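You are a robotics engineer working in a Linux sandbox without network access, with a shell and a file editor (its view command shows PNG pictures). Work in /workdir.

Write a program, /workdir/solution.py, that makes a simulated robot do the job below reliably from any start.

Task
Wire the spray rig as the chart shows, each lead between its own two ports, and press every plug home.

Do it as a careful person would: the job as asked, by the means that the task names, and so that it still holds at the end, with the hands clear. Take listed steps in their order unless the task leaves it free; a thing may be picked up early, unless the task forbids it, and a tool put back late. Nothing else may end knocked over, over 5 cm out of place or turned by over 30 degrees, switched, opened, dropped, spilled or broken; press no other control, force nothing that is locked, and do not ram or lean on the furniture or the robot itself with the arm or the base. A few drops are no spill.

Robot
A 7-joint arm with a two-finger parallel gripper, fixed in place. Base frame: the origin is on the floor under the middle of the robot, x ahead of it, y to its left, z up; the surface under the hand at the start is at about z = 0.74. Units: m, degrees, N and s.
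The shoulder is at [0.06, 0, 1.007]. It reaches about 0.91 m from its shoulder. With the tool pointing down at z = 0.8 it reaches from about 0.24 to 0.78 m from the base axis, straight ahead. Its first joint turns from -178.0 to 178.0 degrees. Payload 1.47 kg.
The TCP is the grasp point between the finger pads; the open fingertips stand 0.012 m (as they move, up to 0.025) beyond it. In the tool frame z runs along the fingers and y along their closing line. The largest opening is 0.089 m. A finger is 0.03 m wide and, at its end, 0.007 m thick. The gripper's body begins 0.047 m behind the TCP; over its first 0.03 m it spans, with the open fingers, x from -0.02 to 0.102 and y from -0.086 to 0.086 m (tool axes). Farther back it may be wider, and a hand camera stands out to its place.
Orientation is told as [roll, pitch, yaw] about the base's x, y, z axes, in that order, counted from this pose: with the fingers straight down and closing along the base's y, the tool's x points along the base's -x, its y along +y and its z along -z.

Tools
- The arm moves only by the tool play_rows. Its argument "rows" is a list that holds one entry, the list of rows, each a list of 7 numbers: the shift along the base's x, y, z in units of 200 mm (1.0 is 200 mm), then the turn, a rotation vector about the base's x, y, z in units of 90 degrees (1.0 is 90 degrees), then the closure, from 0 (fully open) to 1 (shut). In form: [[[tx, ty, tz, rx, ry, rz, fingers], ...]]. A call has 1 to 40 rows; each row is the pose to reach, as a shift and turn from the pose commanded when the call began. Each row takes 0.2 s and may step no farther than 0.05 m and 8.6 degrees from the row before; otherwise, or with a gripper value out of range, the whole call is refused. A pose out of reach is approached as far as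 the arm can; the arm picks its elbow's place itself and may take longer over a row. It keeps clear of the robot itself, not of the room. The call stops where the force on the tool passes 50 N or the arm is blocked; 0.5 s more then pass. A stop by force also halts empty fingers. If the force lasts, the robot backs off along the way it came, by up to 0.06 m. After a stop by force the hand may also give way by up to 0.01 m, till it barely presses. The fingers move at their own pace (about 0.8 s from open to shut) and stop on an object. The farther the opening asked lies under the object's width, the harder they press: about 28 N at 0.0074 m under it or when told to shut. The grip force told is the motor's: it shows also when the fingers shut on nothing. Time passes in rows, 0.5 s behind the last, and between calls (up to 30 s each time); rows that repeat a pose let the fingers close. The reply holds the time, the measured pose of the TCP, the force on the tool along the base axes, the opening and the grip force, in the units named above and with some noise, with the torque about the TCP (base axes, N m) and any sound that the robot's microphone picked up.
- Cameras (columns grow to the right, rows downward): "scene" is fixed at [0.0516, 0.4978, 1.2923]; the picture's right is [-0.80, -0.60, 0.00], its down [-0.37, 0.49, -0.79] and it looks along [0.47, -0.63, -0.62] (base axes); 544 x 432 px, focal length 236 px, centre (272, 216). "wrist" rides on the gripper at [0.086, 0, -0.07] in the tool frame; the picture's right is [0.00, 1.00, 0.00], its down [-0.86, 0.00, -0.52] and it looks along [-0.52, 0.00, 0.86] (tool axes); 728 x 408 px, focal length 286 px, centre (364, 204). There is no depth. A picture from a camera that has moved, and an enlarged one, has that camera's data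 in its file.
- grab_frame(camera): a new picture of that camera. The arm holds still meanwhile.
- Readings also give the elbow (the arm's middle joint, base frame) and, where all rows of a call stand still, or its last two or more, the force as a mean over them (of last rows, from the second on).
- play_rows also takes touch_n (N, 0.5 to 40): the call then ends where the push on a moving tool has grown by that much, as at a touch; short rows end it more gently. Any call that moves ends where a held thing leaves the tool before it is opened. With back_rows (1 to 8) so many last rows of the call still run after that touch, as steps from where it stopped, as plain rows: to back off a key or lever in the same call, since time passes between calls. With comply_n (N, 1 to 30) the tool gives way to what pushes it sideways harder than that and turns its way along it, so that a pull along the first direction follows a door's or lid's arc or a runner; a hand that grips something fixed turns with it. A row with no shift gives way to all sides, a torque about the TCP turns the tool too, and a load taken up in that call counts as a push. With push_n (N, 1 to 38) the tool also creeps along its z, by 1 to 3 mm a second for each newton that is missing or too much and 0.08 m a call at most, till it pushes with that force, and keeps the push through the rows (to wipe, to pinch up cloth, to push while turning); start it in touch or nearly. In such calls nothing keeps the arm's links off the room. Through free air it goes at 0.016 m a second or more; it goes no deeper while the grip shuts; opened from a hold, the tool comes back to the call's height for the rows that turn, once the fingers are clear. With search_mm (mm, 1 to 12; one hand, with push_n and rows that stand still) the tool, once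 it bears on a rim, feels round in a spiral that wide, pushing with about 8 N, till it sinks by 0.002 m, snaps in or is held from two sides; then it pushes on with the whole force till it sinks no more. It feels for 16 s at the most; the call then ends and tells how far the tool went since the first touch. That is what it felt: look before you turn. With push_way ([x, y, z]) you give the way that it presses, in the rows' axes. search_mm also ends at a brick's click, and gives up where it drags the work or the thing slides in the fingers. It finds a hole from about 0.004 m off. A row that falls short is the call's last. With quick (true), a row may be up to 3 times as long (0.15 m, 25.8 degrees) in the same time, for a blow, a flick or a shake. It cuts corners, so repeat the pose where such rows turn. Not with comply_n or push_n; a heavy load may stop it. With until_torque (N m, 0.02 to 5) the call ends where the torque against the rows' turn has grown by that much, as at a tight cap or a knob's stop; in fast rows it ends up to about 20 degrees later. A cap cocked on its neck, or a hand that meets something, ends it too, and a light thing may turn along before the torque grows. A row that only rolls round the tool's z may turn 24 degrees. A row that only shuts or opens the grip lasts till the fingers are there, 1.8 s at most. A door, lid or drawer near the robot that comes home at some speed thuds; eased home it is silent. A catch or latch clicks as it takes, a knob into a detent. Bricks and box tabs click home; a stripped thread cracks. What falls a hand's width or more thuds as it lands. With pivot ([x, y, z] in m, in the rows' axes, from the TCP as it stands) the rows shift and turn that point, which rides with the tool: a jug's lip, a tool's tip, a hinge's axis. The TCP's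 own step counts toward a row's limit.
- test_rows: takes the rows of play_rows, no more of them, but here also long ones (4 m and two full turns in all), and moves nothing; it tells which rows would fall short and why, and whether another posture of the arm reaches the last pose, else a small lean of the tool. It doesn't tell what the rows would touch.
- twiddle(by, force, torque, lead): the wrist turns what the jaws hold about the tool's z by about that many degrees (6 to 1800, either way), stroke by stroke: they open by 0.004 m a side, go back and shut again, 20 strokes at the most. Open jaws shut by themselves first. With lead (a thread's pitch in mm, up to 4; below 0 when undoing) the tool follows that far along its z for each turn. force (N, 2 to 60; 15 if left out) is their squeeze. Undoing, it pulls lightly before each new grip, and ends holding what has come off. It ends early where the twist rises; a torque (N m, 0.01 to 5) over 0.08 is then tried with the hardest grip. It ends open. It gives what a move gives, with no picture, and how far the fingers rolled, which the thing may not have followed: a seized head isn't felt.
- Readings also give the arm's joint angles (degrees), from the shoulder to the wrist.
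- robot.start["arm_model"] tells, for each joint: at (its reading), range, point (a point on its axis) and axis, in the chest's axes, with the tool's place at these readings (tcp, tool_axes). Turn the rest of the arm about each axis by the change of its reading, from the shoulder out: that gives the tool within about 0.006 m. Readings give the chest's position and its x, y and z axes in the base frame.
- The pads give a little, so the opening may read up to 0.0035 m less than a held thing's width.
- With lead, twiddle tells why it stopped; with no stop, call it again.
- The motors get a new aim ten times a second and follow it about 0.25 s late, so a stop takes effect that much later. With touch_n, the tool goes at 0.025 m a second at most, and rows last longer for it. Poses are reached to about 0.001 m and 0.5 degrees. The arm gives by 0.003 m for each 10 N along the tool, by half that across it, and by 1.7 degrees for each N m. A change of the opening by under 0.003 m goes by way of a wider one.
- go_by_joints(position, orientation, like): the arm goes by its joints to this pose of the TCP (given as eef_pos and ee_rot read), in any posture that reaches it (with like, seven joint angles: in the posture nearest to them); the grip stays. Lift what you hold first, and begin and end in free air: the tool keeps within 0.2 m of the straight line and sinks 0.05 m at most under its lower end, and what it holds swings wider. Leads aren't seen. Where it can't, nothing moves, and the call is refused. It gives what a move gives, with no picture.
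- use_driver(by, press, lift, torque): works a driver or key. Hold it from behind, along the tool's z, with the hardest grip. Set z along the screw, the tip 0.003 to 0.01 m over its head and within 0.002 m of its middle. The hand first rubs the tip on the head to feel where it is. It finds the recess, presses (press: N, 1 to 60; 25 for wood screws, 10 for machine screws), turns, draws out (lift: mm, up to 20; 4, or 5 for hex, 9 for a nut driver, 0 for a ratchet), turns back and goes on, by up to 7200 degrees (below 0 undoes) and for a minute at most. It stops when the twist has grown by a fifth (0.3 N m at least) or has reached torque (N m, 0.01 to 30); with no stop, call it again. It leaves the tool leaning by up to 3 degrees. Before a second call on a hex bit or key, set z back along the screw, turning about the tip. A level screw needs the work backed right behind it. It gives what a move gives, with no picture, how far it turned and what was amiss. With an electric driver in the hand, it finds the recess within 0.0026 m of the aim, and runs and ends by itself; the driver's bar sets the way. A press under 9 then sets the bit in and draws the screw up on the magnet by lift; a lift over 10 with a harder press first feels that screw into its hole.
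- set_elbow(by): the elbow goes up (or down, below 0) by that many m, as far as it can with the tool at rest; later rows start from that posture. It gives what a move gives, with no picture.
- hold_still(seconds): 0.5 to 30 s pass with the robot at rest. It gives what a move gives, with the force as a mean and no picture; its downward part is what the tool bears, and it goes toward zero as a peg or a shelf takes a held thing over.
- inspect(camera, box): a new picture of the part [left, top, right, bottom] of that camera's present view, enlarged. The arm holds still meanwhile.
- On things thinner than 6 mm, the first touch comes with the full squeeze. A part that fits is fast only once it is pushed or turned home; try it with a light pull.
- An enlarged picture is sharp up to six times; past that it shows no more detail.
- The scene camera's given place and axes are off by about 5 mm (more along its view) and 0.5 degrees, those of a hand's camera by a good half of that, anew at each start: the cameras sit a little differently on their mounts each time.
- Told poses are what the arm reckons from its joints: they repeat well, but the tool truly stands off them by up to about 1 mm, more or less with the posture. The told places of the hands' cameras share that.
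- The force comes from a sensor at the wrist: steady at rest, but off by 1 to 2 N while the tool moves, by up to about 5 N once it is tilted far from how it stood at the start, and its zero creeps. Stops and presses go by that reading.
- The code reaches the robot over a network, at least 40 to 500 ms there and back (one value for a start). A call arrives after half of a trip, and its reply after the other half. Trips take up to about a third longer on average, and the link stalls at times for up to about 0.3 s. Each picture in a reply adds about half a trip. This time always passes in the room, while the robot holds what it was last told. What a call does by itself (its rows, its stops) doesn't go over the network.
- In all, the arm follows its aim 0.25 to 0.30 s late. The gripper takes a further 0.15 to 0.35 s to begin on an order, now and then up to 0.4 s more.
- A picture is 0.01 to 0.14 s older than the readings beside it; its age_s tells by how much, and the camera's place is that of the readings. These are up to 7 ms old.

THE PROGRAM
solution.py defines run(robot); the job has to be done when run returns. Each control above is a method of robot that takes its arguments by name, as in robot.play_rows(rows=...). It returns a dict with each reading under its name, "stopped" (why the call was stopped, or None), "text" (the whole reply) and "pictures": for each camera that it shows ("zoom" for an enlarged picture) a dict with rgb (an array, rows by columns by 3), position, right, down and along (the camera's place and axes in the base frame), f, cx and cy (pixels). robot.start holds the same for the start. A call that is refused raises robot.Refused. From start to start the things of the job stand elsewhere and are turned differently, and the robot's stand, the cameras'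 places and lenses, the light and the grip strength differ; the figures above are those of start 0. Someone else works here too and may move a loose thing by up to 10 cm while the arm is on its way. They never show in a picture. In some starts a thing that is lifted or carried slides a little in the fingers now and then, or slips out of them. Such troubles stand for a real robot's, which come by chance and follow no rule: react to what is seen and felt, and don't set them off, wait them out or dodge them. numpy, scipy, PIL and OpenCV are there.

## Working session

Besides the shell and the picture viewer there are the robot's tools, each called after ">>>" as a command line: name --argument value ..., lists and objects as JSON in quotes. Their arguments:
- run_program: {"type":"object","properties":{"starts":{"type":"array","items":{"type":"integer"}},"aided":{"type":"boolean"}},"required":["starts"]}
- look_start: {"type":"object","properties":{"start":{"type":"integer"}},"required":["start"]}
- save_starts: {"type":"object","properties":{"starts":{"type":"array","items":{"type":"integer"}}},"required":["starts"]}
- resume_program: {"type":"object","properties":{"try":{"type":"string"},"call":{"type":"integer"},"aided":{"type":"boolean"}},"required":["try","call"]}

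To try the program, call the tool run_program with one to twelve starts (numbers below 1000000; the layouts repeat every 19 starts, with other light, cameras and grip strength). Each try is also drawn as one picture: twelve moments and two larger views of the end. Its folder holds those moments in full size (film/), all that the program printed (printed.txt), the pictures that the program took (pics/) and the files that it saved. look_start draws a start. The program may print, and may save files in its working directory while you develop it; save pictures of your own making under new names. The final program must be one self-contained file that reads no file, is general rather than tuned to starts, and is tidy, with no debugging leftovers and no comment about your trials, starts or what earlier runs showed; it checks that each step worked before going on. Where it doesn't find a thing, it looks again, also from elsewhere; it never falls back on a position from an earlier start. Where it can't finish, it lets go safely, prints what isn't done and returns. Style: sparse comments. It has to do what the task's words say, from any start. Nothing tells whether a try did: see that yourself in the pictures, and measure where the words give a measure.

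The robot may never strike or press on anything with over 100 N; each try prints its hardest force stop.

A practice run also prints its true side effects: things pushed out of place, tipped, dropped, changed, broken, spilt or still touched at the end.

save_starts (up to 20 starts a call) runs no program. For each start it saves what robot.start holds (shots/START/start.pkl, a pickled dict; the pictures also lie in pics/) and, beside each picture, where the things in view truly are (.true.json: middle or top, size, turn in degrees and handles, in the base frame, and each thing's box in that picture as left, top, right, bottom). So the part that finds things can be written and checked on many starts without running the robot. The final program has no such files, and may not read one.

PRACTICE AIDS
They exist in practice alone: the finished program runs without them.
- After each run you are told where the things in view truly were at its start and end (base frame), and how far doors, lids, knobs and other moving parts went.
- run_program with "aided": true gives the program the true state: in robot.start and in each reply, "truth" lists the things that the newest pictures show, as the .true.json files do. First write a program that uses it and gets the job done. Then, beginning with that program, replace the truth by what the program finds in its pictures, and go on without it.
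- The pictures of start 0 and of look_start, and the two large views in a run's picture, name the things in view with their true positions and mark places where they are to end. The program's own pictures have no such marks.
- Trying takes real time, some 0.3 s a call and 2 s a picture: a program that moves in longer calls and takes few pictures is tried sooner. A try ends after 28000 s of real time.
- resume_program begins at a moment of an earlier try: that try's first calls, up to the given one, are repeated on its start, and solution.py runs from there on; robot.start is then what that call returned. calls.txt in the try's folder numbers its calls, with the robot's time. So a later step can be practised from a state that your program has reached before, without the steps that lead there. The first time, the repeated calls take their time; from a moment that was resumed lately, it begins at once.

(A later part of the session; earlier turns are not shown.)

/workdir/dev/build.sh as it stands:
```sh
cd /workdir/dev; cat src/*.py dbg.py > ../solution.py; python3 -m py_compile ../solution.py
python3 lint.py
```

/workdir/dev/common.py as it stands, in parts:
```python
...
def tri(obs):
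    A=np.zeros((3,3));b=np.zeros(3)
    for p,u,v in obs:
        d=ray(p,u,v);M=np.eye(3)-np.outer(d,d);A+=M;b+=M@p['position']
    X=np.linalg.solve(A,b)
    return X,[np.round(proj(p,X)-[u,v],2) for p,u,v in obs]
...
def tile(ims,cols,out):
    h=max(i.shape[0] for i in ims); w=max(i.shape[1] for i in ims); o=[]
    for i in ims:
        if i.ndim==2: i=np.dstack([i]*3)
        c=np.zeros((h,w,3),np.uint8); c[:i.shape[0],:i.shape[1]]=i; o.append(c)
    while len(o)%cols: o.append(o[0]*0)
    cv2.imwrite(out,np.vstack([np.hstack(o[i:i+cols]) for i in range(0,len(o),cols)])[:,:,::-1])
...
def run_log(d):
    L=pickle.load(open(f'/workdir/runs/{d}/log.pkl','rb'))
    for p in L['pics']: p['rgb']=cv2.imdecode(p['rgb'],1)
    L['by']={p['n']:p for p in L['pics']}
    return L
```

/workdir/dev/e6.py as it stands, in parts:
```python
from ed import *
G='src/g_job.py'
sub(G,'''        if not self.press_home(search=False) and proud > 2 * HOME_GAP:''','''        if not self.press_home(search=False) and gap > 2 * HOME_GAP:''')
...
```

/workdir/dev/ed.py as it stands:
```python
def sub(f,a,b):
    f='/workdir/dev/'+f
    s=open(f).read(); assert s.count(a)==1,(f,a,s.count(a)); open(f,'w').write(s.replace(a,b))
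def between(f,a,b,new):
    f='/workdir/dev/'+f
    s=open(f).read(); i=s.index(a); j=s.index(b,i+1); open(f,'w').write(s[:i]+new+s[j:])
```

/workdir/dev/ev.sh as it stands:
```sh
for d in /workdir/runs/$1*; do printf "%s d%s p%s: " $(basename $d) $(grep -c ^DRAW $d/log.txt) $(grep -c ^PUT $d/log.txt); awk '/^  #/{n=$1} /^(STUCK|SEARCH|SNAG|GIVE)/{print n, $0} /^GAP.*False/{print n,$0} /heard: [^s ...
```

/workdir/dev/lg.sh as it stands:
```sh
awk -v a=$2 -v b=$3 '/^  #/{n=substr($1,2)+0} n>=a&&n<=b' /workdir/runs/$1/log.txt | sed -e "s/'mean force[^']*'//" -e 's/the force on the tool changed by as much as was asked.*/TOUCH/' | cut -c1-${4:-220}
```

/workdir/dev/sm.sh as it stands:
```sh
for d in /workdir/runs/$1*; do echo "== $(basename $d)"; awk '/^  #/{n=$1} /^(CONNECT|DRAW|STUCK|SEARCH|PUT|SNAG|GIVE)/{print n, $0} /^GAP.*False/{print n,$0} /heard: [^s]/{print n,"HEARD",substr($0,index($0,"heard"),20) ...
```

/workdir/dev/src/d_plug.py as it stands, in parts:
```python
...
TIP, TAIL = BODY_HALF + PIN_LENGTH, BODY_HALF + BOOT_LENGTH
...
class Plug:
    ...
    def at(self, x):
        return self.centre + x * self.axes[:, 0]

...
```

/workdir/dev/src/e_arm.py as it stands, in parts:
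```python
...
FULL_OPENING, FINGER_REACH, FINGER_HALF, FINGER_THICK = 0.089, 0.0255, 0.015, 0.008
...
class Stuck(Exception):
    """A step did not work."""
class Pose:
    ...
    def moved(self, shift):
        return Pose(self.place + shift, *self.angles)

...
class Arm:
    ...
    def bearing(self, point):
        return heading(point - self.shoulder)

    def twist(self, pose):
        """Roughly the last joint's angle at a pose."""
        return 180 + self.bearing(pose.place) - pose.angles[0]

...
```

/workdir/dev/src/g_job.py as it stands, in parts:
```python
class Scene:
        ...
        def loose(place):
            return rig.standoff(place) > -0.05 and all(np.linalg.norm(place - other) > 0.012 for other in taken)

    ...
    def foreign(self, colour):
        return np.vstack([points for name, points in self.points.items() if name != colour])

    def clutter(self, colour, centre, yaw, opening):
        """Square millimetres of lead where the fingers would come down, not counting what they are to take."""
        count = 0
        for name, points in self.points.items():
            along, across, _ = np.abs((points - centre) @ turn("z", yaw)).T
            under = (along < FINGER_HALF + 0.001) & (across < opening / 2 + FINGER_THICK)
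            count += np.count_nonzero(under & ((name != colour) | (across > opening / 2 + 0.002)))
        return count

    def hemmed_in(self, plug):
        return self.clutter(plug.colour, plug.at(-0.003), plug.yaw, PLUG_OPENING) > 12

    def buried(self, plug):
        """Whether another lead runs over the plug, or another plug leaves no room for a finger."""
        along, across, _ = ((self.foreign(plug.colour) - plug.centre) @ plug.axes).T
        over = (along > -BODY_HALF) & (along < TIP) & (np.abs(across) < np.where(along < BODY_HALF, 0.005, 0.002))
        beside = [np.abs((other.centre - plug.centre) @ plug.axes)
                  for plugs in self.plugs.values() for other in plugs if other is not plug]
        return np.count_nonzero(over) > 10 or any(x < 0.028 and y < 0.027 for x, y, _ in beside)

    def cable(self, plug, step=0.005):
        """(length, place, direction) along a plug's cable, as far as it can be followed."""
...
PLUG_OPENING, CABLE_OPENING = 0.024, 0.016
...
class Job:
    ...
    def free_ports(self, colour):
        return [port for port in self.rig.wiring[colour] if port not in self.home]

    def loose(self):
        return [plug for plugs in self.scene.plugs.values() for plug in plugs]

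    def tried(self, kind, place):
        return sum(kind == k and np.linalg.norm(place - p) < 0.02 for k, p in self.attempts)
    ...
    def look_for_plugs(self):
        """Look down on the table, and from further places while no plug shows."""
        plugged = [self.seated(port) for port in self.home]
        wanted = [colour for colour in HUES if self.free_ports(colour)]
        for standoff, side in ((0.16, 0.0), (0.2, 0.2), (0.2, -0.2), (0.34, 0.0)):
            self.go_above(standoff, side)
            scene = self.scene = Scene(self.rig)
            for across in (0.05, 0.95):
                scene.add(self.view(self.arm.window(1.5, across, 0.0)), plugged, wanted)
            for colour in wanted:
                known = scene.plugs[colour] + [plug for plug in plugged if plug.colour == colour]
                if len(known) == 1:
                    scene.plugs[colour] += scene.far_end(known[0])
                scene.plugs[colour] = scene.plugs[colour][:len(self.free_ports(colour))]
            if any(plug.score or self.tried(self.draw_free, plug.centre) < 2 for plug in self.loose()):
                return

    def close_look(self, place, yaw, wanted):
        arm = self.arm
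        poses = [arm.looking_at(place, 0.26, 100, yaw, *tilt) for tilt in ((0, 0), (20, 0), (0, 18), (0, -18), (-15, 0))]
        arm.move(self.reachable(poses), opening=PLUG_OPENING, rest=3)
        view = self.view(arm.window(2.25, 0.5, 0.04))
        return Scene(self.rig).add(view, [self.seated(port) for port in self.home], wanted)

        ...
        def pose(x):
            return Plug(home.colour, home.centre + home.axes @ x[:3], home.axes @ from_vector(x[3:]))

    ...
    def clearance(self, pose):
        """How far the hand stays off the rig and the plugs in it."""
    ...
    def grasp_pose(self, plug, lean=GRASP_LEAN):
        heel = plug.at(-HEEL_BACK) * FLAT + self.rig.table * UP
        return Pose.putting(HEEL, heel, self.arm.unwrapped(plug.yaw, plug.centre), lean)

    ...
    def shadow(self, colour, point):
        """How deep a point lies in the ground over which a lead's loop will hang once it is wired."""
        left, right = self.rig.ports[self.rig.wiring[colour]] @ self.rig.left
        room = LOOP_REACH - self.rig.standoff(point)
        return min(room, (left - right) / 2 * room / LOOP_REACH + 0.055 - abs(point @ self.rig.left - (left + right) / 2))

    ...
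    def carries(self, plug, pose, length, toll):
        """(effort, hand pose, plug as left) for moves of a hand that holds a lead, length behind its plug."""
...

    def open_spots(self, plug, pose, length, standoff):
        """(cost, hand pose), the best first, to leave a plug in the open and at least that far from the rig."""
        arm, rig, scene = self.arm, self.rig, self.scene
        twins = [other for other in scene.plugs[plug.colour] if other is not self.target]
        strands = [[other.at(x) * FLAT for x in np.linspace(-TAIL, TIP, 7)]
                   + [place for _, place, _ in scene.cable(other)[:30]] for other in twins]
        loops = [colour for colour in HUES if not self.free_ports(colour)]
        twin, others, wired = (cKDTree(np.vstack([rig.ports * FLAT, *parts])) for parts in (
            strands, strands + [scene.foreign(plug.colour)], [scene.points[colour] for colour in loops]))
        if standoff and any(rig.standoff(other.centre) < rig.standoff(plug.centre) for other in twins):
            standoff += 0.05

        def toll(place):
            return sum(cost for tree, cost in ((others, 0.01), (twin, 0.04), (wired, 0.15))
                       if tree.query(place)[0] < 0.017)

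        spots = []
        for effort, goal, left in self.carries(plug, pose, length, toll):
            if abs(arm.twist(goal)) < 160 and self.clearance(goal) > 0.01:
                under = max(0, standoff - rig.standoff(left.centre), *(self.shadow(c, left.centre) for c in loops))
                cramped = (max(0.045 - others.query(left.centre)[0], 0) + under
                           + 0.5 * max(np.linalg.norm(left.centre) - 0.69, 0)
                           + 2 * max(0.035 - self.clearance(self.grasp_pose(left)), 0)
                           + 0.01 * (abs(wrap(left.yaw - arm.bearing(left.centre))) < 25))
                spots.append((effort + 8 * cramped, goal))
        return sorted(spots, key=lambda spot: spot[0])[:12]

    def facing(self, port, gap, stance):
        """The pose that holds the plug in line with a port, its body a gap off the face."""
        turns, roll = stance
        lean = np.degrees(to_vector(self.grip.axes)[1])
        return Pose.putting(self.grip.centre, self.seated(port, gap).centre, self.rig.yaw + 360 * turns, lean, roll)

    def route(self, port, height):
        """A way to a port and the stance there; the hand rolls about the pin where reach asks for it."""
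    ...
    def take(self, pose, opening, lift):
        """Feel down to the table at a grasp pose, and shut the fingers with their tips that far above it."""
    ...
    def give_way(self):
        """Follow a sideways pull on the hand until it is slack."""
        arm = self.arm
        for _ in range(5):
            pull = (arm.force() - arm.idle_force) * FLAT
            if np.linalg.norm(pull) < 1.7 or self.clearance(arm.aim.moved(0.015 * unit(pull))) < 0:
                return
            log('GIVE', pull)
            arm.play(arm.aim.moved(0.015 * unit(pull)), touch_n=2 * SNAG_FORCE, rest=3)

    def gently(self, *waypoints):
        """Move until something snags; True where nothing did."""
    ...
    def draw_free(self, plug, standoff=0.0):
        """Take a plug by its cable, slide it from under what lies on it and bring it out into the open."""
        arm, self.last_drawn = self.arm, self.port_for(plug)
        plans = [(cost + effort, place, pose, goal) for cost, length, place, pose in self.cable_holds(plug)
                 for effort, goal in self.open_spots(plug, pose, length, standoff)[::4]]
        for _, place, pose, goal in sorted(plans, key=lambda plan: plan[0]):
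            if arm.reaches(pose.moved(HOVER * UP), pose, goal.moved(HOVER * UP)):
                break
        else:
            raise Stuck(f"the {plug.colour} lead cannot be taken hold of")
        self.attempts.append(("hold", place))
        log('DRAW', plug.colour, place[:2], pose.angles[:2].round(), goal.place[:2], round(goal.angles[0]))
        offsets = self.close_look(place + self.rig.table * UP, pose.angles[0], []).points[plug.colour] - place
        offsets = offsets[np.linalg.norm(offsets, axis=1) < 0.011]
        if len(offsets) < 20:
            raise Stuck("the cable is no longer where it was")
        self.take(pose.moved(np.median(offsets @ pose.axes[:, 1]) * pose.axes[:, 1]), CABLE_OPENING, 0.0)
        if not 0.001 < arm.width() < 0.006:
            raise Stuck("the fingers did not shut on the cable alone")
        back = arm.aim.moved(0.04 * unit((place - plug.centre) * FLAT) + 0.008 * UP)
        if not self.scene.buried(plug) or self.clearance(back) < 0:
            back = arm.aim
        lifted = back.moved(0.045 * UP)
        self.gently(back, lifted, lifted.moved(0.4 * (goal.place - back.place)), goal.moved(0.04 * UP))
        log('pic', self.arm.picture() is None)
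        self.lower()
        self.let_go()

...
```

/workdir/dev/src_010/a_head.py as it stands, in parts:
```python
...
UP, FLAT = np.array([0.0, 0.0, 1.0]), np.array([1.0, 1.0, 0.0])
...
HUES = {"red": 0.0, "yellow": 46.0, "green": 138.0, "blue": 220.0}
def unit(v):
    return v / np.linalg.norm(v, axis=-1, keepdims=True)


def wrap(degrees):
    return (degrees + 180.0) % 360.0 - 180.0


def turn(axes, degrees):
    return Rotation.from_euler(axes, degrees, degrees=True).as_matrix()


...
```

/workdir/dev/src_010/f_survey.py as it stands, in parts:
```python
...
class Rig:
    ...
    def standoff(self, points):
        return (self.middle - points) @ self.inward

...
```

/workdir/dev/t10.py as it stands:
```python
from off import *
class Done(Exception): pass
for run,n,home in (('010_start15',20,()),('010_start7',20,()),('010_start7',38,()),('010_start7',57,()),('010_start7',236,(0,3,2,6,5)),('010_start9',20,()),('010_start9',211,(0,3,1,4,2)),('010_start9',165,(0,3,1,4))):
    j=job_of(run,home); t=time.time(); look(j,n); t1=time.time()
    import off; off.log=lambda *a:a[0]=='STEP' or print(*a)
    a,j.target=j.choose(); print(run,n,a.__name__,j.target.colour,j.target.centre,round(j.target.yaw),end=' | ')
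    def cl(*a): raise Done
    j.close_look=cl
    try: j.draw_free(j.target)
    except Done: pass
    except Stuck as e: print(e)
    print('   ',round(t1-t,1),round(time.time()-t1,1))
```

>>> run_program --starts '[2001,2010,2013,2005,2006,2007,2008,2009,2011,2012]'

```text
start 2001: the program ran to its end; ended at 1046 s after 470 calls; force stops 0; side effects: none; picture: runs/016_start2001/film.png
truly, at the start (base frame, m): red lead middle [0.58, 0.056, 0.743]; red plug middle [0.606, -0.088, 0.747], turned -171.0 degrees; red plug middle [0.647, -0.065, 0.747], turned -151.0 degrees; blue lead middle [0.507, -0.295, 0.743]; blue plug middle [0.486, -0.153, 0.747], turned -171.0 degrees; blue plug middle [0.534, -0.154, 0.747], turned -174.0 degrees; yellow lead middle [0.527, 0.132, 0.743]; yellow plug middle [0.462, 0.005, 0.747], turned -88.0 degrees; yellow plug middle [0.508, -0.009, 0.748], turned -108.0 degrees; green lead middle [0.651, -0.33, 0.743]; green plug middle [0.605, -0.205, 0.747], turned 134.0 degrees; green plug middle [0.648, -0.183, 0.747], turned 98.0 degrees
truly, at the end (base frame, m): red lead middle [0.574, -0.015, 0.768]; red plug middle [0.665, 0.159, 0.772], turned -64.0 degrees; red plug middle [0.666, -0.126, 0.772], turned 71.0 degrees; blue lead middle [0.536, -0.07, 0.752]; blue plug middle [0.666, 0.04, 0.772], turned -10.0 degrees; blue plug middle [0.666, -0.174, 0.772], turned 76.0 degrees; yellow lead middle [0.571, -0.162, 0.759]; yellow plug middle [0.666, -0.34, 0.772], turned 90.0 degrees; yellow plug middle [0.666, -0.078, 0.772], turned -151.0 degrees; green lead middle [0.54, -0.33, 0.752]; green plug middle [0.666, -0.222, 0.772], turned 91.0 degrees; green plug middle [0.666, -0.46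, 0.772], turned 43.0 degrees; wiring chart middle [0.875, -0.132, 0.918], turned -92.0 degrees
Trying again: the plug does not sit well in the fingers.
Trying again: the yellow lead cannot be taken hold of.
Trying again: the fingers did not shut on the cable alone.
All plugs are home.

start 2010: the program ran to its end; ended at 847 s after 376 calls; force stops 0; side effects: none; picture: runs/016_start2010/film.png
truly, at the start (base frame, m): red lead middle [0.657, 0.009, 0.743]; red plug middle [0.624, -0.11, 0.747], turned 7.0 degrees; red plug middle [0.66, -0.139, 0.747], turned 120.0 degrees; blue lead middle [0.557, -0.329, 0.743]; blue plug middle [0.481, -0.208, 0.747], turned -148.0 degrees; blue plug middle [0.526, -0.189, 0.747], turned -150.0 degrees; yellow lead middle [0.53, 0.05, 0.743]; yellow plug middle [0.509, -0.091, 0.747], turned -25.0 degrees; yellow plug middle [0.557, -0.09, 0.747], turned 20.0 degrees; green lead middle [0.646, -0.447, 0.743]; green plug middle [0.609, -0.32, 0.747], turned -86.0 degrees; green plug middle [0.654, -0.302, 0.747], turned -59.0 degrees
truly, at the end (base frame, m): red lead middle [0.575, 0.021, 0.758]; red plug middle [0.666, -0.126, 0.772], turned -85.0 degrees; red plug middle [0.666, 0.16, 0.772], turned -68.0 degrees; blue lead middle [0.535, -0.069, 0.754]; blue plug middle [0.666, 0.04, 0.772], turned -6.0 degrees; blue plug middle [0.666, -0.174, 0.772], turned 58.0 degrees; yellow lead middle [0.542, -0.206, 0.753]; yellow plug middle [0.666, -0.34, 0.772], turned 90.0 degrees; yellow plug middle [0.666, -0.078, 0.772], turned 110.0 degrees; green lead middle [0.541, -0.321, 0.752]; green plug middle [0.666, -0.222, 0.772], turned 66.0 degrees; green plug middle [0.666, -0.46,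 0.772], turned -21.0 degrees; wiring chart middle [0.87, -0.111, 0.918], turned -90.0 degrees
All plugs are home.

start 2013: the program ran to its end; ended at 722 s after 277 calls; force stops 0; side effects: none; picture: runs/016_start2013/film.png
truly, at the start (base frame, m): red lead middle [0.621, 0.181, 0.743]; red plug middle [0.588, 0.048, 0.747], turned 54.0 degrees; red plug middle [0.634, 0.035, 0.747], turned 76.0 degrees; blue lead middle [0.505, -0.224, 0.743]; blue plug middle [0.504, -0.081, 0.747], turned -179.0 degrees; blue plug middle [0.551, -0.089, 0.747], turned 178.0 degrees; yellow lead middle [0.381, 0.05, 0.743]; yellow plug middle [0.396, -0.091, 0.747], turned -10.0 degrees; yellow plug middle [0.442, -0.078, 0.747], turned 35.0 degrees; green lead middle [0.653, -0.32, 0.743]; green plug middle [0.612, -0.195, 0.747], turned 141.0 degrees; green plug middle [0.654, -0.173, 0.747], turned 92.0 degrees
truly, at the end (base frame, m): red lead middle [0.546, 0.063, 0.752]; red plug middle [0.666, -0.076, 0.772], turned -42.0 degrees; red plug middle [0.666, 0.21, 0.772], turned 85.0 degrees; blue lead middle [0.536, -0.02, 0.753]; blue plug middle [0.666, 0.09, 0.772], turned 132.0 degrees; blue plug middle [0.666, -0.124, 0.772], turned -30.0 degrees; yellow lead middle [0.562, -0.158, 0.757]; yellow plug middle [0.666, -0.028, 0.772], turned -59.0 degrees; yellow plug middle [0.666, -0.29, 0.772], turned -68.0 degrees; green lead middle [0.541, -0.278, 0.752]; green plug middle [0.666, -0.172, 0.772], turned 161.0 degrees; green plug middle [0.666, -0.41, 0.772], turned -117.0 degrees; wiring chart middle [0.866, -0.033, 0.918], turned -89.0 degrees
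All plugs are home.

start 2005: the program ran to its end; ended at 584 s after 261 calls; force stops 0; side effects: none; picture: runs/016_start2005/film.png
truly, at the start (base frame, m): red lead middle [0.594, 0.125, 0.743]; red plug middle [0.595, -0.019, 0.747], turned -8.0 degrees; red plug middle [0.642, -0.01, 0.747], turned -18.0 degrees; blue lead middle [0.422, -0.305, 0.743]; blue plug middle [0.454, -0.164, 0.747], turned -144.0 degrees; blue plug middle [0.482, -0.18, 0.748], turned -107.0 degrees; yellow lead middle [0.477, 0.089, 0.743]; yellow plug middle [0.477, -0.054, 0.747], turned -16.0 degrees; yellow plug middle [0.524, -0.046, 0.747], turned 29.0 degrees; green lead middle [0.519, -0.235, 0.744]; green plug middle [0.579, -0.108, 0.747], turned -43.0 degrees; green plug middle [0.621, -0.131, 0.747], turned -2.0 degrees
truly, at the end (base frame, m): red lead middle [0.607, 0.094, 0.753]; red plug middle [0.716, -0.076, 0.772], turned -80.0 degrees; red plug middle [0.716, 0.21, 0.772], turned -11.0 degrees; blue lead middle [0.612, -0.074, 0.756]; blue plug middle [0.716, 0.09, 0.772], turned -161.0 degrees; blue plug middle [0.716, -0.124, 0.772], turned 173.0 degrees; yellow lead middle [0.597, -0.147, 0.755]; yellow plug middle [0.716, -0.29, 0.772], turned 89.0 degrees; yellow plug middle [0.716, -0.028, 0.772], turned 68.0 degrees; green lead middle [0.593, -0.266, 0.754]; green plug middle [0.716, -0.172, 0.772], turned -49.0 degrees; green plug middle [0.716, -0.41, 0.772], turned -34.0 degrees; wiring chart middle [0.92, -0.118, 0.918], turned -88.0 degrees
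All plugs are home.

start 2006: the program ran to its end; ended at 737 s after 346 calls; force stops 0; side effects: none; picture: runs/016_start2006/film.png
truly, at the start (base frame, m): red lead middle [0.527, -0.124, 0.743]; red plug middle [0.528, -0.27, 0.747], turned 103.0 degrees; red plug middle [0.57, -0.247, 0.747], turned 150.0 degrees; blue lead middle [0.4, -0.504, 0.743]; blue plug middle [0.45, -0.371, 0.747], turned 160.0 degrees; blue plug middle [0.491, -0.395, 0.747], turned 157.0 degrees; yellow lead middle [0.488, 0.011, 0.743]; yellow plug middle [0.427, -0.118, 0.747], turned -42.0 degrees; yellow plug middle [0.474, -0.131, 0.747], turned 52.0 degrees; green lead middle [0.57, -0.451, 0.743]; green plug middle [0.622, -0.319, 0.747], turned -75.0 degrees; green plug middle [0.663, -0.343, 0.747], turned -52.0 degrees
truly, at the end (base frame, m): red lead middle [0.597, -0.06, 0.757]; red plug middle [0.666, -0.226, 0.772], turned 92.0 degrees; red plug middle [0.666, 0.06, 0.772], turned -58.0 degrees; blue lead middle [0.534, -0.171, 0.754]; blue plug middle [0.666, -0.06, 0.772], turned 92.0 degrees; blue plug middle [0.666, -0.274, 0.772], turned -66.0 degrees; yellow lead middle [0.542, -0.307, 0.755]; yellow plug middle [0.666, -0.44, 0.772], turned 88.0 degrees; yellow plug middle [0.666, -0.178, 0.772], turned -48.0 degrees; green lead middle [0.539, -0.438, 0.751]; green plug middle [0.666, -0.322, 0.772], turned 146.0 degrees; green plug middle [0.666, -0.56, 0.772], turned -91.0 degrees; wiring chart middle [0.871, -0.232, 0.918], turned -89.0 degrees
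All plugs are home.

start 2007: the program ran to its end; ended at 639 s after 289 calls; force stops 0; side effects: none; picture: runs/016_start2007/film.png
truly, at the start (base frame, m): red lead middle [0.518, 0.035, 0.747]; red plug middle [0.575, -0.094, 0.747], turned 148.0 degrees; red plug middle [0.615, -0.067, 0.747], turned -56.0 degrees; blue lead middle [0.369, -0.222, 0.743]; blue plug middle [0.403, -0.083, 0.747], turned 167.0 degrees; blue plug middle [0.447, -0.102, 0.747], turned 164.0 degrees; yellow lead middle [0.532, 0.146, 0.743]; yellow plug middle [0.486, 0.011, 0.747], turned 160.0 degrees; yellow plug middle [0.533, 0.004, 0.747], turned 79.0 degrees; green lead middle [0.577, -0.316, 0.743]; green plug middle [0.518, -0.186, 0.747], turned -29.0 degrees; green plug middle [0.565, -0.174, 0.747], turned -7.0 degrees
truly, at the end (base frame, m): red lead middle [0.558, 0.065, 0.77]; red plug middle [0.666, -0.076, 0.772], turned 53.0 degrees; red plug middle [0.666, 0.21, 0.772], turned -71.0 degrees; blue lead middle [0.535, -0.019, 0.752]; blue plug middle [0.666, 0.09, 0.772], turned 53.0 degrees; blue plug middle [0.666, -0.124, 0.772], turned 41.0 degrees; yellow lead middle [0.597, -0.168, 0.769]; yellow plug middle [0.666, -0.028, 0.772], turned -52.0 degrees; yellow plug middle [0.666, -0.29, 0.772], turned -65.0 degrees; green lead middle [0.594, -0.316, 0.76]; green plug middle [0.666, -0.172, 0.772], turned 70.0 degrees; green plug middle [0.666, -0.41, 0.772], turned 114.0 degrees; wiring chart middle [0.875, -0.09, 0.918], turned -88.0 degrees
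Trying again: the fingers came down on something.
All plugs are home.

start 2008: the program ran to its end; ended at 793 s after 322 calls; force stops 0; side effects: none; picture: runs/016_start2008/film.png
truly, at the start (base frame, m): red lead middle [0.636, -0.001, 0.743]; red plug middle [0.576, -0.124, 0.747], turned 38.0 degrees; red plug middle [0.618, -0.147, 0.747], turned 64.0 degrees; blue lead middle [0.461, -0.325, 0.744]; blue plug middle [0.408, -0.193, 0.747], turned 170.0 degrees; blue plug middle [0.455, -0.183, 0.747], turned 177.0 degrees; yellow lead middle [0.461, 0.086, 0.743]; yellow plug middle [0.456, -0.056, 0.747], turned -19.0 degrees; yellow plug middle [0.504, -0.05, 0.747], turned 27.0 degrees; green lead middle [0.545, -0.392, 0.744]; green plug middle [0.589, -0.262, 0.747], turned -94.0 degrees; green plug middle [0.636, -0.277, 0.747], turned 177.0 degrees
truly, at the end (base frame, m): red lead middle [0.547, -0.038, 0.751]; red plug middle [0.666, -0.176, 0.772], turned 167.0 degrees; red plug middle [0.666, 0.11, 0.772], turned -151.0 degrees; blue lead middle [0.56, -0.167, 0.754]; blue plug middle [0.666, -0.01, 0.772], turned 26.0 degrees; blue plug middle [0.666, -0.224, 0.772], turned 32.0 degrees; yellow lead middle [0.542, -0.258, 0.754]; yellow plug middle [0.666, -0.39, 0.772], turned 91.0 degrees; yellow plug middle [0.666, -0.128, 0.772], turned -150.0 degrees; green lead middle [0.539, -0.386, 0.751]; green plug middle [0.666, -0.272, 0.772], turned -35.0 degrees; green plug middle [0.666, -0.51, 0.772], turned -88.0 degrees; wiring chart middle [0.872, -0.17, 0.918], turned -92.0 degrees
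Trying again: the fingers came down on something.
All plugs are home.

start 2009: the program ran to its end; ended at 663 s after 296 calls; force stops 0; side effects: none; picture: runs/016_start2009/film.png
truly, at the start (base frame, m): red lead middle [0.613, 0.055, 0.743]; red plug middle [0.582, -0.085, 0.747], turned -20.0 degrees; red plug middle [0.63, -0.087, 0.747], turned -31.0 degrees; blue lead middle [0.529, -0.261, 0.743]; blue plug middle [0.434, -0.155, 0.747], turned -140.0 degrees; blue plug middle [0.474, -0.129, 0.747], turned -134.0 degrees; yellow lead middle [0.428, 0.114, 0.743]; yellow plug middle [0.441, -0.028, 0.747], turned -11.0 degrees; yellow plug middle [0.487, -0.016, 0.747], turned 34.0 degrees; green lead middle [0.599, -0.311, 0.744]; green plug middle [0.54, -0.187, 0.747], turned 35.0 degrees; green plug middle [0.584, -0.166, 0.747], turned 97.0 degrees
truly, at the end (base frame, m): red lead middle [0.546, 0.019, 0.752]; red plug middle [0.666, -0.126, 0.772], turned 169.0 degrees; red plug middle [0.666, 0.16, 0.772], turned 126.0 degrees; blue lead middle [0.535, -0.071, 0.753]; blue plug middle [0.666, 0.04, 0.772], turned 168.0 degrees; blue plug middle [0.666, -0.174, 0.772], turned -4.0 degrees; yellow lead middle [0.542, -0.207, 0.754]; yellow plug middle [0.666, -0.34, 0.772], turned 89.0 degrees; yellow plug middle [0.666, -0.078, 0.772], turned 131.0 degrees; green lead middle [0.59, -0.372, 0.76]; green plug middle [0.666, -0.222, 0.772], turned 119.0 degrees; green plug middle [0.666, -0.46, 0.772], turned 157.0 degrees; wiring chart middle [0.876, -0.173, 0.918], turned -91.0 degrees
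Trying again: the fingers came down on something.
All plugs are home.

start 2011: the program ran to its end; ended at 663 s after 284 calls; force stops 0; side effects: none; picture: runs/016_start2011/film.png
truly, at the start (base frame, m): red lead middle [0.637, 0.055, 0.743]; red plug middle [0.59, -0.08, 0.747], turned -27.0 degrees; red plug middle [0.637, -0.088, 0.747], turned -38.0 degrees; blue lead middle [0.48, -0.269, 0.743]; blue plug middle [0.427, -0.147, 0.747], turned 163.0 degrees; blue plug middle [0.469, -0.123, 0.747], turned 113.0 degrees; yellow lead middle [0.468, 0.125, 0.743]; yellow plug middle [0.447, -0.016, 0.747], turned -25.0 degrees; yellow plug middle [0.495, -0.015, 0.747], turned 20.0 degrees; green lead middle [0.542, -0.346, 0.743]; green plug middle [0.517, -0.206, 0.747], turned -50.0 degrees; green plug middle [0.565, -0.205, 0.747], turned -21.0 degrees
truly, at the end (base frame, m): red lead middle [0.546, 0.018, 0.752]; red plug middle [0.666, -0.126, 0.772], turned 79.0 degrees; red plug middle [0.666, 0.16, 0.772], turned 73.0 degrees; blue lead middle [0.536, -0.06, 0.753]; blue plug middle [0.666, 0.04, 0.772], turned -156.0 degrees; blue plug middle [0.666, -0.174, 0.772], turned -82.0 degrees; yellow lead middle [0.542, -0.208, 0.754]; yellow plug middle [0.666, -0.34, 0.772], turned 88.0 degrees; yellow plug middle [0.666, -0.078, 0.772], turned -86.0 degrees; green lead middle [0.539, -0.342, 0.752]; green plug middle [0.666, -0.222, 0.772], turned -99.0 degrees; green plug middle [0.666, -0.46, 0.772], turned -54.0 degrees; wiring chart middle [0.88, -0.194, 0.918], turned -91.0 degrees
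All plugs are home.

start 2012: the program ran to its end; ended at 721 s after 325 calls; force stops 0; side effects: none; picture: runs/016_start2012/film.png
truly, at the start (base frame, m): red lead middle [0.581, 0.094, 0.743]; red plug middle [0.629, -0.041, 0.747], turned 12.0 degrees; red plug middle [0.671, -0.018, 0.747], turned 1.0 degrees; blue lead middle [0.499, -0.246, 0.743]; blue plug middle [0.578, -0.13, 0.747], turned 64.0 degrees; blue plug middle [0.615, -0.16, 0.747], turned 50.0 degrees; yellow lead middle [0.487, 0.054, 0.743]; yellow plug middle [0.462, -0.087, 0.747], turned -27.0 degrees; yellow plug middle [0.51, -0.087, 0.747], turned 19.0 degrees; green lead middle [0.547, -0.405, 0.743]; green plug middle [0.526, -0.264, 0.747], turned -166.0 degrees; green plug middle [0.574, -0.265, 0.747], turned -23.0 degrees
truly, at the end (base frame, m): red lead middle [0.545, 0.017, 0.753]; red plug middle [0.666, -0.126, 0.772], turned 67.0 degrees; red plug middle [0.666, 0.16, 0.772], turned -137.0 degrees; blue lead middle [0.537, -0.065, 0.752]; blue plug middle [0.666, 0.04, 0.772], turned 163.0 degrees; blue plug middle [0.666, -0.174, 0.772], turned -15.0 degrees; yellow lead middle [0.542, -0.208, 0.755]; yellow plug middle [0.666, -0.34, 0.772], turned 88.0 degrees; yellow plug middle [0.666, -0.078, 0.772], turned -81.0 degrees; green lead middle [0.541, -0.342, 0.753]; green plug middle [0.666, -0.222, 0.772], turned 93.0 degrees; green plug middle [0.666, -0.46, 0.772], turned 99.0 degrees; wiring chart middle [0.878, -0.121, 0.918], turned -92.0 degrees
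All plugs are home.
```

```bash
cd /workdir/dev; sh ev.sh 016; sh sm.sh 016_start2001; python3 - <<'EOF'
from common import *
import subprocess
ims=[]
L=run_log('016_start2001'); ov=[p for p in L['pics'][8:] if p['position'][2]>1.1 and p['f']<600]
for p in ov[0:-1:2][:14]+[ov[-1]]+[[p for p in run_log('016_start2007')['pics'] if p['f']<400][-1]]:
    im=cv2.resize(p['rgb'][:,100:] if p['f']>400 else p['rgb'][:272,60:479],(377,245),interpolation=cv2.INTER_AREA); cv2.putText(im,str(p['n']),(4,16),0,0.55,(255,0,255),1); ims.append(im)
tile(ims,4,'a.png')
EOF
```

```text
016_start2001 d9 p2: #298 STUCK Stuck('the plug does not sit well in the fingers');#327 STUCK Stuck('the yellow lead cannot be taken hold of');#365 SNAG [ 1.41 -0.03 -0.3 ];#386 STUCK Stuck('the fingers did not shut on the cable alone');
016_start2005 d0 p2: 
016_start2006 d3 p2: #36 SNAG [-0.54 -0.01  0.21];#38 SNAG [-0.47  0.17  0.28];#40 SNAG [-0.8   0.03  0.08];#42 SNAG [-0.76 -0.08  0.44];#44 SNAG [-0.6   0.24  0.21];#46 SNAG [-0.89 -0.24  0.07];#48 SNAG [-0.69  0.12  0.23];#50 SNAG [-1.04 -0.13  0.05];#52 SNAG [-0.75 -0.07 -0.11];
016_start2007 d4 p0: #163 STUCK Stuck('the fingers came down on something');
016_start2008 d2 p2: #67 STUCK Stuck('the fingers came down on something');
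016_start2009 d2 p2: #27 STUCK Stuck('the fingers came down on something');
016_start2010 d4 p3: 
016_start2011 d1 p2: 
016_start2012 d2 p3: 
016_start2013 d2 p1: 
== 016_start2001
#21 DRAW green [ 0.6227 -0.399 ] [89.  0.] [ 0.3802 -0.539 ] 89;#41 DRAW red [0.6217 0.0022] [288.  12.] [ 0.5654 -0.0184] 248;#62 DRAW red [ 0.5842 -0.0492] [113.   0.] [ 0.5242 -0.0492] 113;#92 green 7 (0, 0);#112 short 0.0014 0.0045;#117 green 5 (0, 0);#141 PUT yellow [0.4646 0.0155] 253 [0.3246 0.0155] 253;#152 DRAW yellow [0.4802 0.1669] [287.   0.] [0.2822 0.3648] 287;#160 short 0.002 0.0;#174 DRAW red [0.5002 0.012 ] [120.   0.] [0.275 0.142] 120;#207 PUT red [ 0.5087 -0.0222] 329 [ 0.3673 -0.1636] 289;#228 blue 4 (0, 0);#251 blue 1 (0, 0);#274 yellow 2 (1, 0);#293 short -0.0017 0.0045;#298 STUCK Stuck('the plug does not sit well in the fingers');#307 DRAW yellow [0.3782 0.1708] [151.   0.] [0.3627 0.1128] 151;#327 STUCK Stuck('the yellow lead cannot be taken hold of');#342 red 0 (1, 0);#355 DRAW red [0.4967 0.1315] [266.   0.] [0.4667 0.1835] 266;#365 SNAG [ 1.41 -0.03 -0.3 ];#376 DRAW yellow [0.3557 0.155 ] [179.   0.] [0.3357 0.1896] 179;#384 short 0.0018 0.0;#386 STUCK Stuck('the fingers did not shut on the cable alone');#395 DRAW red [0.346  0.1038] [197.   0.] [0.294  0.0738] 197;#428 yellow 6 (1, -15);#451 red 3 (0, 0);
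```

View /workdir/dev/a.png

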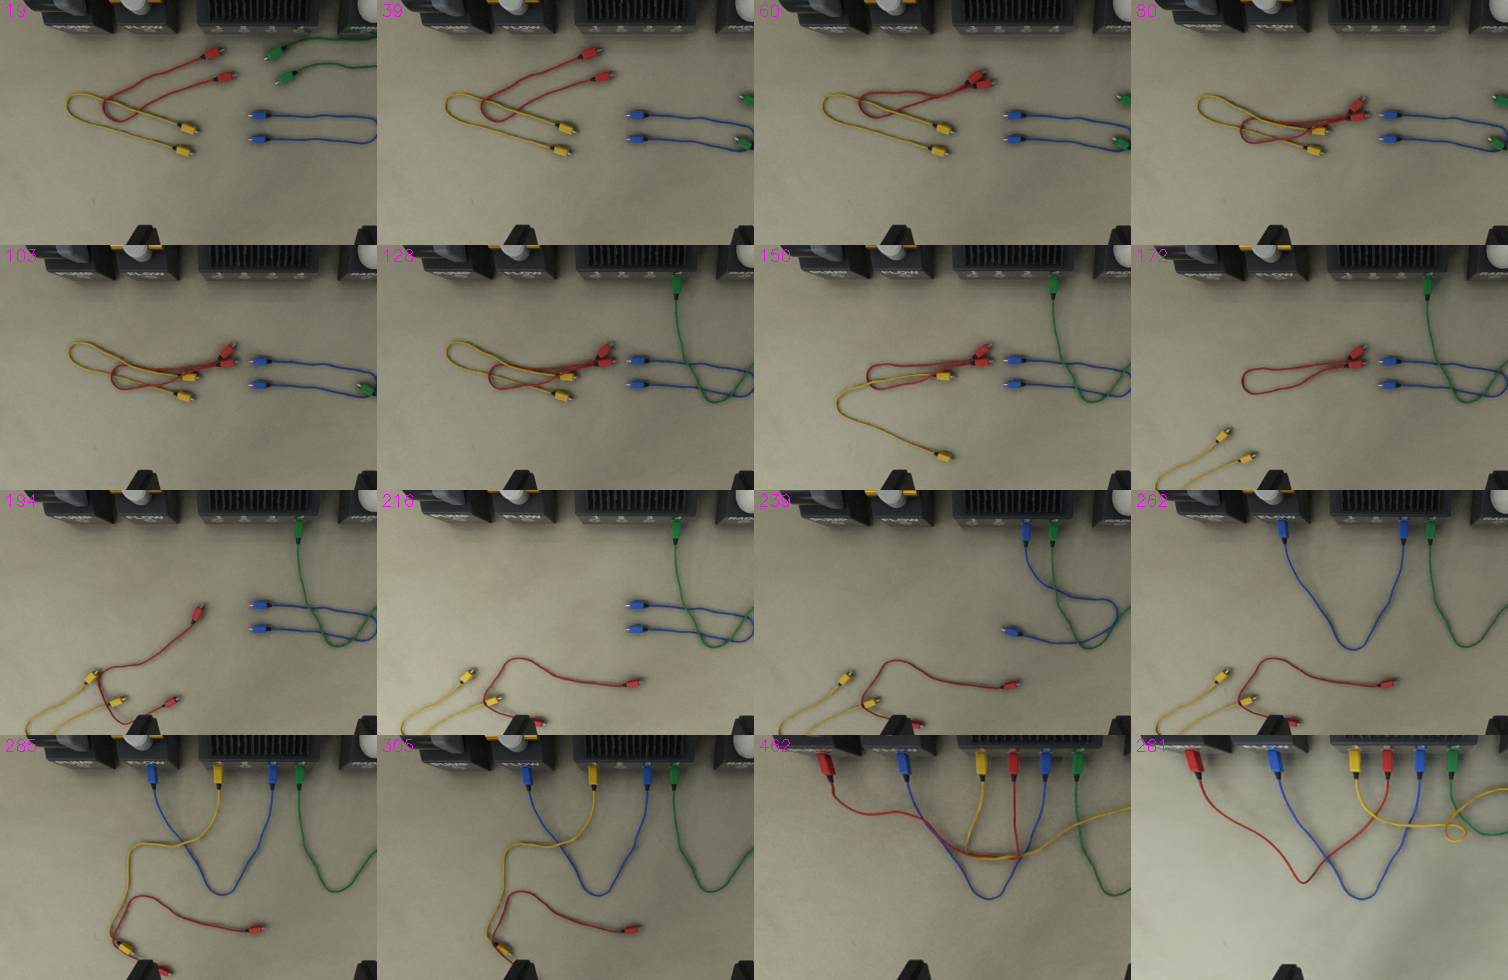

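```bash
cd /workdir/dev; sh lg.sh 016_start2006 35 37 210;  sh lg.sh 016_start2006 51 54 210; sh lg.sh 016_start2009 21 27 160;  sh sm.sh 016_start2007 | cut -c1-700; sh lg.sh 016_start2008 61 67 130 | grep -v play; python3 - <<'EOF'
from common import *
ims=[]
for r,n in (('016_start2009',27),('016_start2008',67),('016_start2007',163),('016_start2001',298)):
    L=run_log(r); p=[p for p in L['pics'] if p['n']<=n][-1]; ims.append(p['rgb'][50:380,190:540])
tile(ims,4,'a.png')
EOF
```

```text
  #35 play {'touch_n': 3.5} 62.6 [0.5737, -0.4103, 0.8374] [-0.1, -18.0, 100.9] F [-0.8, 0.1, 0.2] w 0.016 [-44, 72, 6, 22, 4, 99, 38] ['out of reach, approached as far as the arm can: row 1 (row 1: the arm is 
  #36 play  64.0 [0.5737, -0.4102, 0.8375] [-0.1, -18.0, 100.9] F [-0.5, 0.0, 0.3] w 0.016 [-44, 72, 6, 22, 4, 99, 38] []
SNAG [-0.54 -0.01  0.21]
  #37 play {'touch_n': 3.5} 64.8 [0.5731, -0.4097, 0.8394] [0.0, -18.1, 100.9] F [-0.6, 0.3, 0.4] w 0.016 [-43, 74, 6, 19, 4, 100, 38] ['out of reach, approached as far as the arm can: row 1 (row 1: the arm is 
  #51 play {'touch_n': 3.5} 80.4 [0.5678, -0.4127, 0.8643] [0.1, -17.5, 100.8] F [-0.7, 0.4, -0.1] w 0.016 [-44, 70, 7, 23, 4, 101, 38] ['out of reach, approached as far as the arm can: row 1 (row 1: the arm is
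  #52 play  81.8 [0.5678, -0.4128, 0.8645] [0.1, -17.5, 100.8] F [-0.6, 0.0, -0.2] w 0.016 [-44, 70, 7, 23, 4, 101, 38] []
SNAG [-0.75 -0.07 -0.11]
  #53 play  82.9 [0.5659, -0.411, 0.8826] [-0.1, -17.4, 100.7] F [-0.6, 0.0, -0.1] w 0.016 [-44, 70, 7, 18, 4, 104, 38] ['out of reach, approached as far as the arm can: row 1 (row 1: the arm is stretched; shor
  #54 go_b  85.1 [0.4957, -0.2503, 1.1913] [0.2, 13.2, -179.8] F [-0.5, 0.1, 0.4] w 0.016 [-32, 0, 0, 84, 7, 85, -33] 
  #21 test_rows ['every row is in reach']
DRAW red [0.6316 0.1605] [338.   0.] [0.4477 0.3444] 338
  #22 test_rows ['every row is in reach']
  #23 play  44.4 [0.665, 0.1482, 0.9219] [0.1, -0.3, -22.2] F [-0.3, 0.3, 0.0] w 0.0241 [0, 33, 19, 80, -11, 67, -137] []
  #24 inspect
  #25 play  46.0 [0.6317, 0.1616, 0.8372] [0.1, -0.3, -22.3] F [-0.2, -0.1, -0.4] w 0.0158 [0, 33, 19, 95, -13, 53, -133] 
  #26 play {'touch_n': 4} 49.3 [0.6318, 0.1616, 0.7828] [0.1, -0.3, -22.2] F [-0.1, -0.1, -0.3] w 0.0158 [0, 38, 18, 97, -15, 47, -132] []
  #27 play {'touch_n': 2.5} 51.8 [0.632, 0.1621, 0.7689] [0.1, -0.3, -22.3] F [-0.7, 0.1, 0.9] w 0.0158 [0, 39, 18, 97, -16, 45, -131] ["stopped in row 10: TOUC
short 0.0064 0.0
STUCK Stuck('the fingers came down on something')
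== 016_start2007
#21 DRAW yellow [0.4942 0.0602] [258.   0.] [0.359  0.0964] 218;#41 DRAW yellow [0.54   0.0627] [270.   0.] [0.4048 0.0265] 230;#73 green 7 (0, 0);#96 green 5 (0, 0);#121 red 3 (1, 0);#144 red 0 (0, 0);#157 DRAW yellow [ 0.4083 -0.0143] [247.   0.] [ 0.3383 -0.1355] 207;#163 short 0.015 0.0;#163 STUCK Stuck('the fingers came down on something');#181 blue 4 (0, 0);#204 blue 1 (0, 0);#217 DRAW yellow [0.4388 0.02  ] [223.   0.] [0.4088 0.072 ] 223;#223 short 0.0039 0.0;#247 yellow 2 (1, 0);#270 yellow 6 (0, 0);
  #61 test_rows ['every row is in reach']
  #63 inspect
short 0.0092 0.0045
STUCK Stuck('the fingers came down on something')
```

View /workdir/dev/a.png

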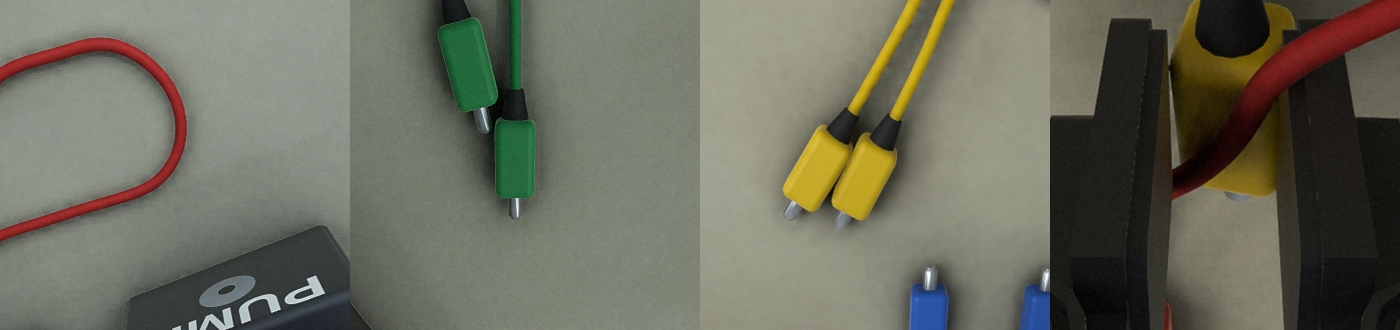

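```bash
cd /workdir/dev; rm -rf src_016; cp -r src src_016; cat > e7.py <<'EOF'
from ed import *
G='src/g_job.py'
between(G,'    def clutter(','    def hemmed_in(','''    def all_plugs(self):
        return [plug for plugs in self.plugs.values() for plug in plugs]

    def clutter(self, colour, centre, yaw, opening):
        """Square millimetres of lead where the fingers would come down, not counting what they are to take."""
        spines = [(plug.at(np.linspace(-TAIL, TIP, 240)[:, None]), 0.005) for plug in self.all_plugs()]
        leads = [(points, opening / 2 + 0.002 if name == colour else 0.0) for name, points in self.points.items()]
        count = 0
        for points, own_width in spines + leads:
            along, across, _ = np.abs((points - centre) @ turn("z", yaw)).T
            count += np.count_nonzero((along < FINGER_HALF + 0.001) & (across >= own_width)
                                      & (across < opening / 2 + FINGER_THICK + 0.001))
        return count

''')
sub(G,'''        beside = [np.abs((other.centre - plug.centre) @ plug.axes)
                  for plugs in self.plugs.values() for other in plugs if other is not plug]
        return np.count_nonzero(over) > 10 or any(x < 0.028 and y < 0.027 for x, y, _ in beside)
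''','''        beside = [np.abs((other.centre - plug.centre) @ plug.axes) for other in self.all_plugs() if other is not plug]
        return np.count_nonzero(over) > 10 or any(x < 0.04 and y < (0.027 if x < 0.03 else 0.022) for x, y, _ in beside)
''')
sub(G,'''    def loose(self):
        return [plug for plugs in self.scene.plugs.values() for plug in plugs]

''','')
s=open(G).read().replace('< 2 for plug in self.loose())','< 2 for plug in scene.all_plugs())').replace('self.loose()','self.scene.all_plugs()'); open(G,'w').write(s)
between(G,'    def open_spots(','    def facing(','''    def open_spots(self, plug, pose, length, standoff):
        """(cost, hand pose), the best first, to leave a plug in the open and at least that far from the rig."""
        arm, rig, scene = self.arm, self.rig, self.scene
        twins = [other for other in scene.plugs[plug.colour] if other is not self.target]
        strands = [[other.at(x) for x in np.linspace(-TAIL, TIP, 7)] + [spot[1] for spot in scene.cable(other)[:30]]
                   for other in twins]
        loops = [colour for colour in HUES if not self.free_ports(colour)]
        others, barriers, strangers = (cKDTree(np.vstack([rig.ports, *parts]) * FLAT) for parts in (
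            strands + [scene.foreign(plug.colour)], strands + [scene.points[colour] for colour in loops],
            [other.centre for other in scene.all_plugs() if other.colour != plug.colour]))
        if standoff and any(rig.standoff(other.centre) < rig.standoff(plug.centre) for other in twins):
            standoff += 0.05

        def toll(place):
            return (0.01 * (others.query(place)[0] < 0.015) + 0.15 * (barriers.query(place)[0] < 0.015)
                    + 0.04 * (strangers.query(place)[0] < 0.035))

        def crosses(twin, end):
            before, after = (np.array([plug.centre, end]) - twin.centre) @ twin.axes
            return before[1] * after[1] < 0 and np.linalg.norm(before) < 0.08 and after[0] > -0.05

        spots = []
        for effort, goal, left in self.carries(plug, pose, length, toll):
            if abs(arm.twist(goal)) < 160 and self.clearance(goal) > 0.01:
                under = max(0, standoff - rig.standoff(left.centre), *(self.shadow(c, left.centre) for c in loops))
                cramped = (max(0.045 - others.query(left.centre)[0], 0) + under
                           + 0.03 * any(crosses(twin, left.centre) for twin in twins)
                           + 0.5 * max(np.linalg.norm(left.centre) - 0.69, 0)
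                           + 2 * max(0.035 - self.clearance(self.grasp_pose(left)), 0)
                           + 0.01 * (abs(wrap(left.yaw - arm.bearing(left.centre))) < 25))
                spots.append((effort + 8 * cramped, goal))
        return sorted(spots, key=lambda spot: spot[0])[:12]

''')
sub(G,'''        offsets = self.close_look(place + self.rig.table * UP, pose.angles[0], []).points[plug.colour] - place
        offsets = offsets[np.linalg.norm(offsets, axis=1) < 0.011]
        if len(offsets) < 20:
            raise Stuck("the cable is no longer where it was")
        self.take(pose.moved(np.median(offsets @ pose.axes[:, 1]) * pose.axes[:, 1]), CABLE_OPENING, 0.0)
''','''        points = self.close_look(place + self.rig.table * UP, pose.angles[0], []).points[plug.colour]
        along, across, _ = ((points - place) @ turn("z", pose.angles[0])).T
        across = across[(np.abs(along) < FINGER_HALF) & (np.abs(across) < 0.009)]
        if len(across) < 30:
            raise Stuck("the cable is no longer where it was")
        self.take(pose.moved(np.percentile(across, (5, 95)).mean() * pose.axes[:, 1]), CABLE_OPENING, 0.0)
''')
sub(G,'''        for _ in range(5):
            if arm.aim.place[2] < self.rig.table + 0.13:
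                self.give_way()
                self.gently(arm.aim.moved(0.06 * arm.aim.axes[:, 2]))
''','''        for rise in range(5):
            if arm.aim.place[2] < self.rig.table + 0.13:
                self.give_way()
                outward = arm.aim.place * FLAT
                homeward = -unit(outward) * np.clip(np.linalg.norm(outward) - 0.65, 0, 0.04)
                self.gently(arm.aim.moved(0.06 * UP + homeward if rise else 0.06 * arm.aim.axes[:, 2]))
''')
EOF
python3 e7.py; sed -i "s/^for run,n,home in (/for run,n,home in (('016_start2001',40,()),('016_start2001',173,(5,7)),('016_start2007',20,()),('011_start0',20,()),('011_start13',20,()),/" t10.py; python3 t10.py | grep DRAW; sh build.sh
```

```text
016_start2001 40 draw_free red [ 0.647 -0.069  0.749] -71 | DRAW red [0.617 0.015] [111.   0.] [0.557 0.119] 111
016_start2001 173 shift red [ 0.528 -0.088  0.749] -81 | DRAW red [0.5   0.011] [121.   0.] [0.414 0.061] 121
016_start2007 20 shift yellow [0.486 0.01  0.747] -99 | DRAW yellow [0.494 0.059] [259.   0.] [0.434 0.059] 259
011_start0 20 draw_free green [ 0.65  -0.154  0.749] 57 | DRAW green [ 0.608 -0.221] [57.  0.] [ 0.558 -0.307] 57
011_start13 20 draw_free green [ 0.635 -0.278  0.747] 61 | DRAW green [ 0.599 -0.348] [67.  0.] [ 0.547 -0.378] 67
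010_start15 20 draw_free red [ 0.659 -0.137  0.747] -124 | DRAW red [0.636 0.114] [35. 12.] [0.415 0.247] 75
010_start7 20 draw_free red [0.702 0.025 0.748] -116 | DRAW red [0.57  0.169] [127.   0.] [0.338 0.231] 127
010_start7 38 draw_free green [ 0.657 -0.218  0.748] 67 | DRAW green [ 0.618 -0.309] [57.  0.] [ 0.548 -0.43 ] 57
010_start7 57 draw_free green [ 0.636 -0.184  0.748] 62 | DRAW green [ 0.616 -0.354] [114.   0.] [ 0.546 -0.425] 114
010_start7 236 draw_free green [ 0.638 -0.188  0.748] 67 | DRAW green [ 0.599 -0.267] [238.   0.] [ 0.509 -0.423] 238
010_start9 20 draw_free green [ 0.665 -0.181  0.746] 71 | DRAW green [ 0.617 -0.322] [75.  0.] [ 0.447 -0.492] 75
010_start9 211 shift green [ 0.533 -0.34   0.746] 51 | DRAW green [ 0.501 -0.377] [52.  0.] [ 0.531 -0.325] 52
010_start9 165 draw_free green [ 0.534 -0.361  0.746] 62 | DRAW green [ 0.51  -0.403] [60.  0.] [ 0.568 -0.388] 60
unused globals ['_time']
once ['__getattr__']
```

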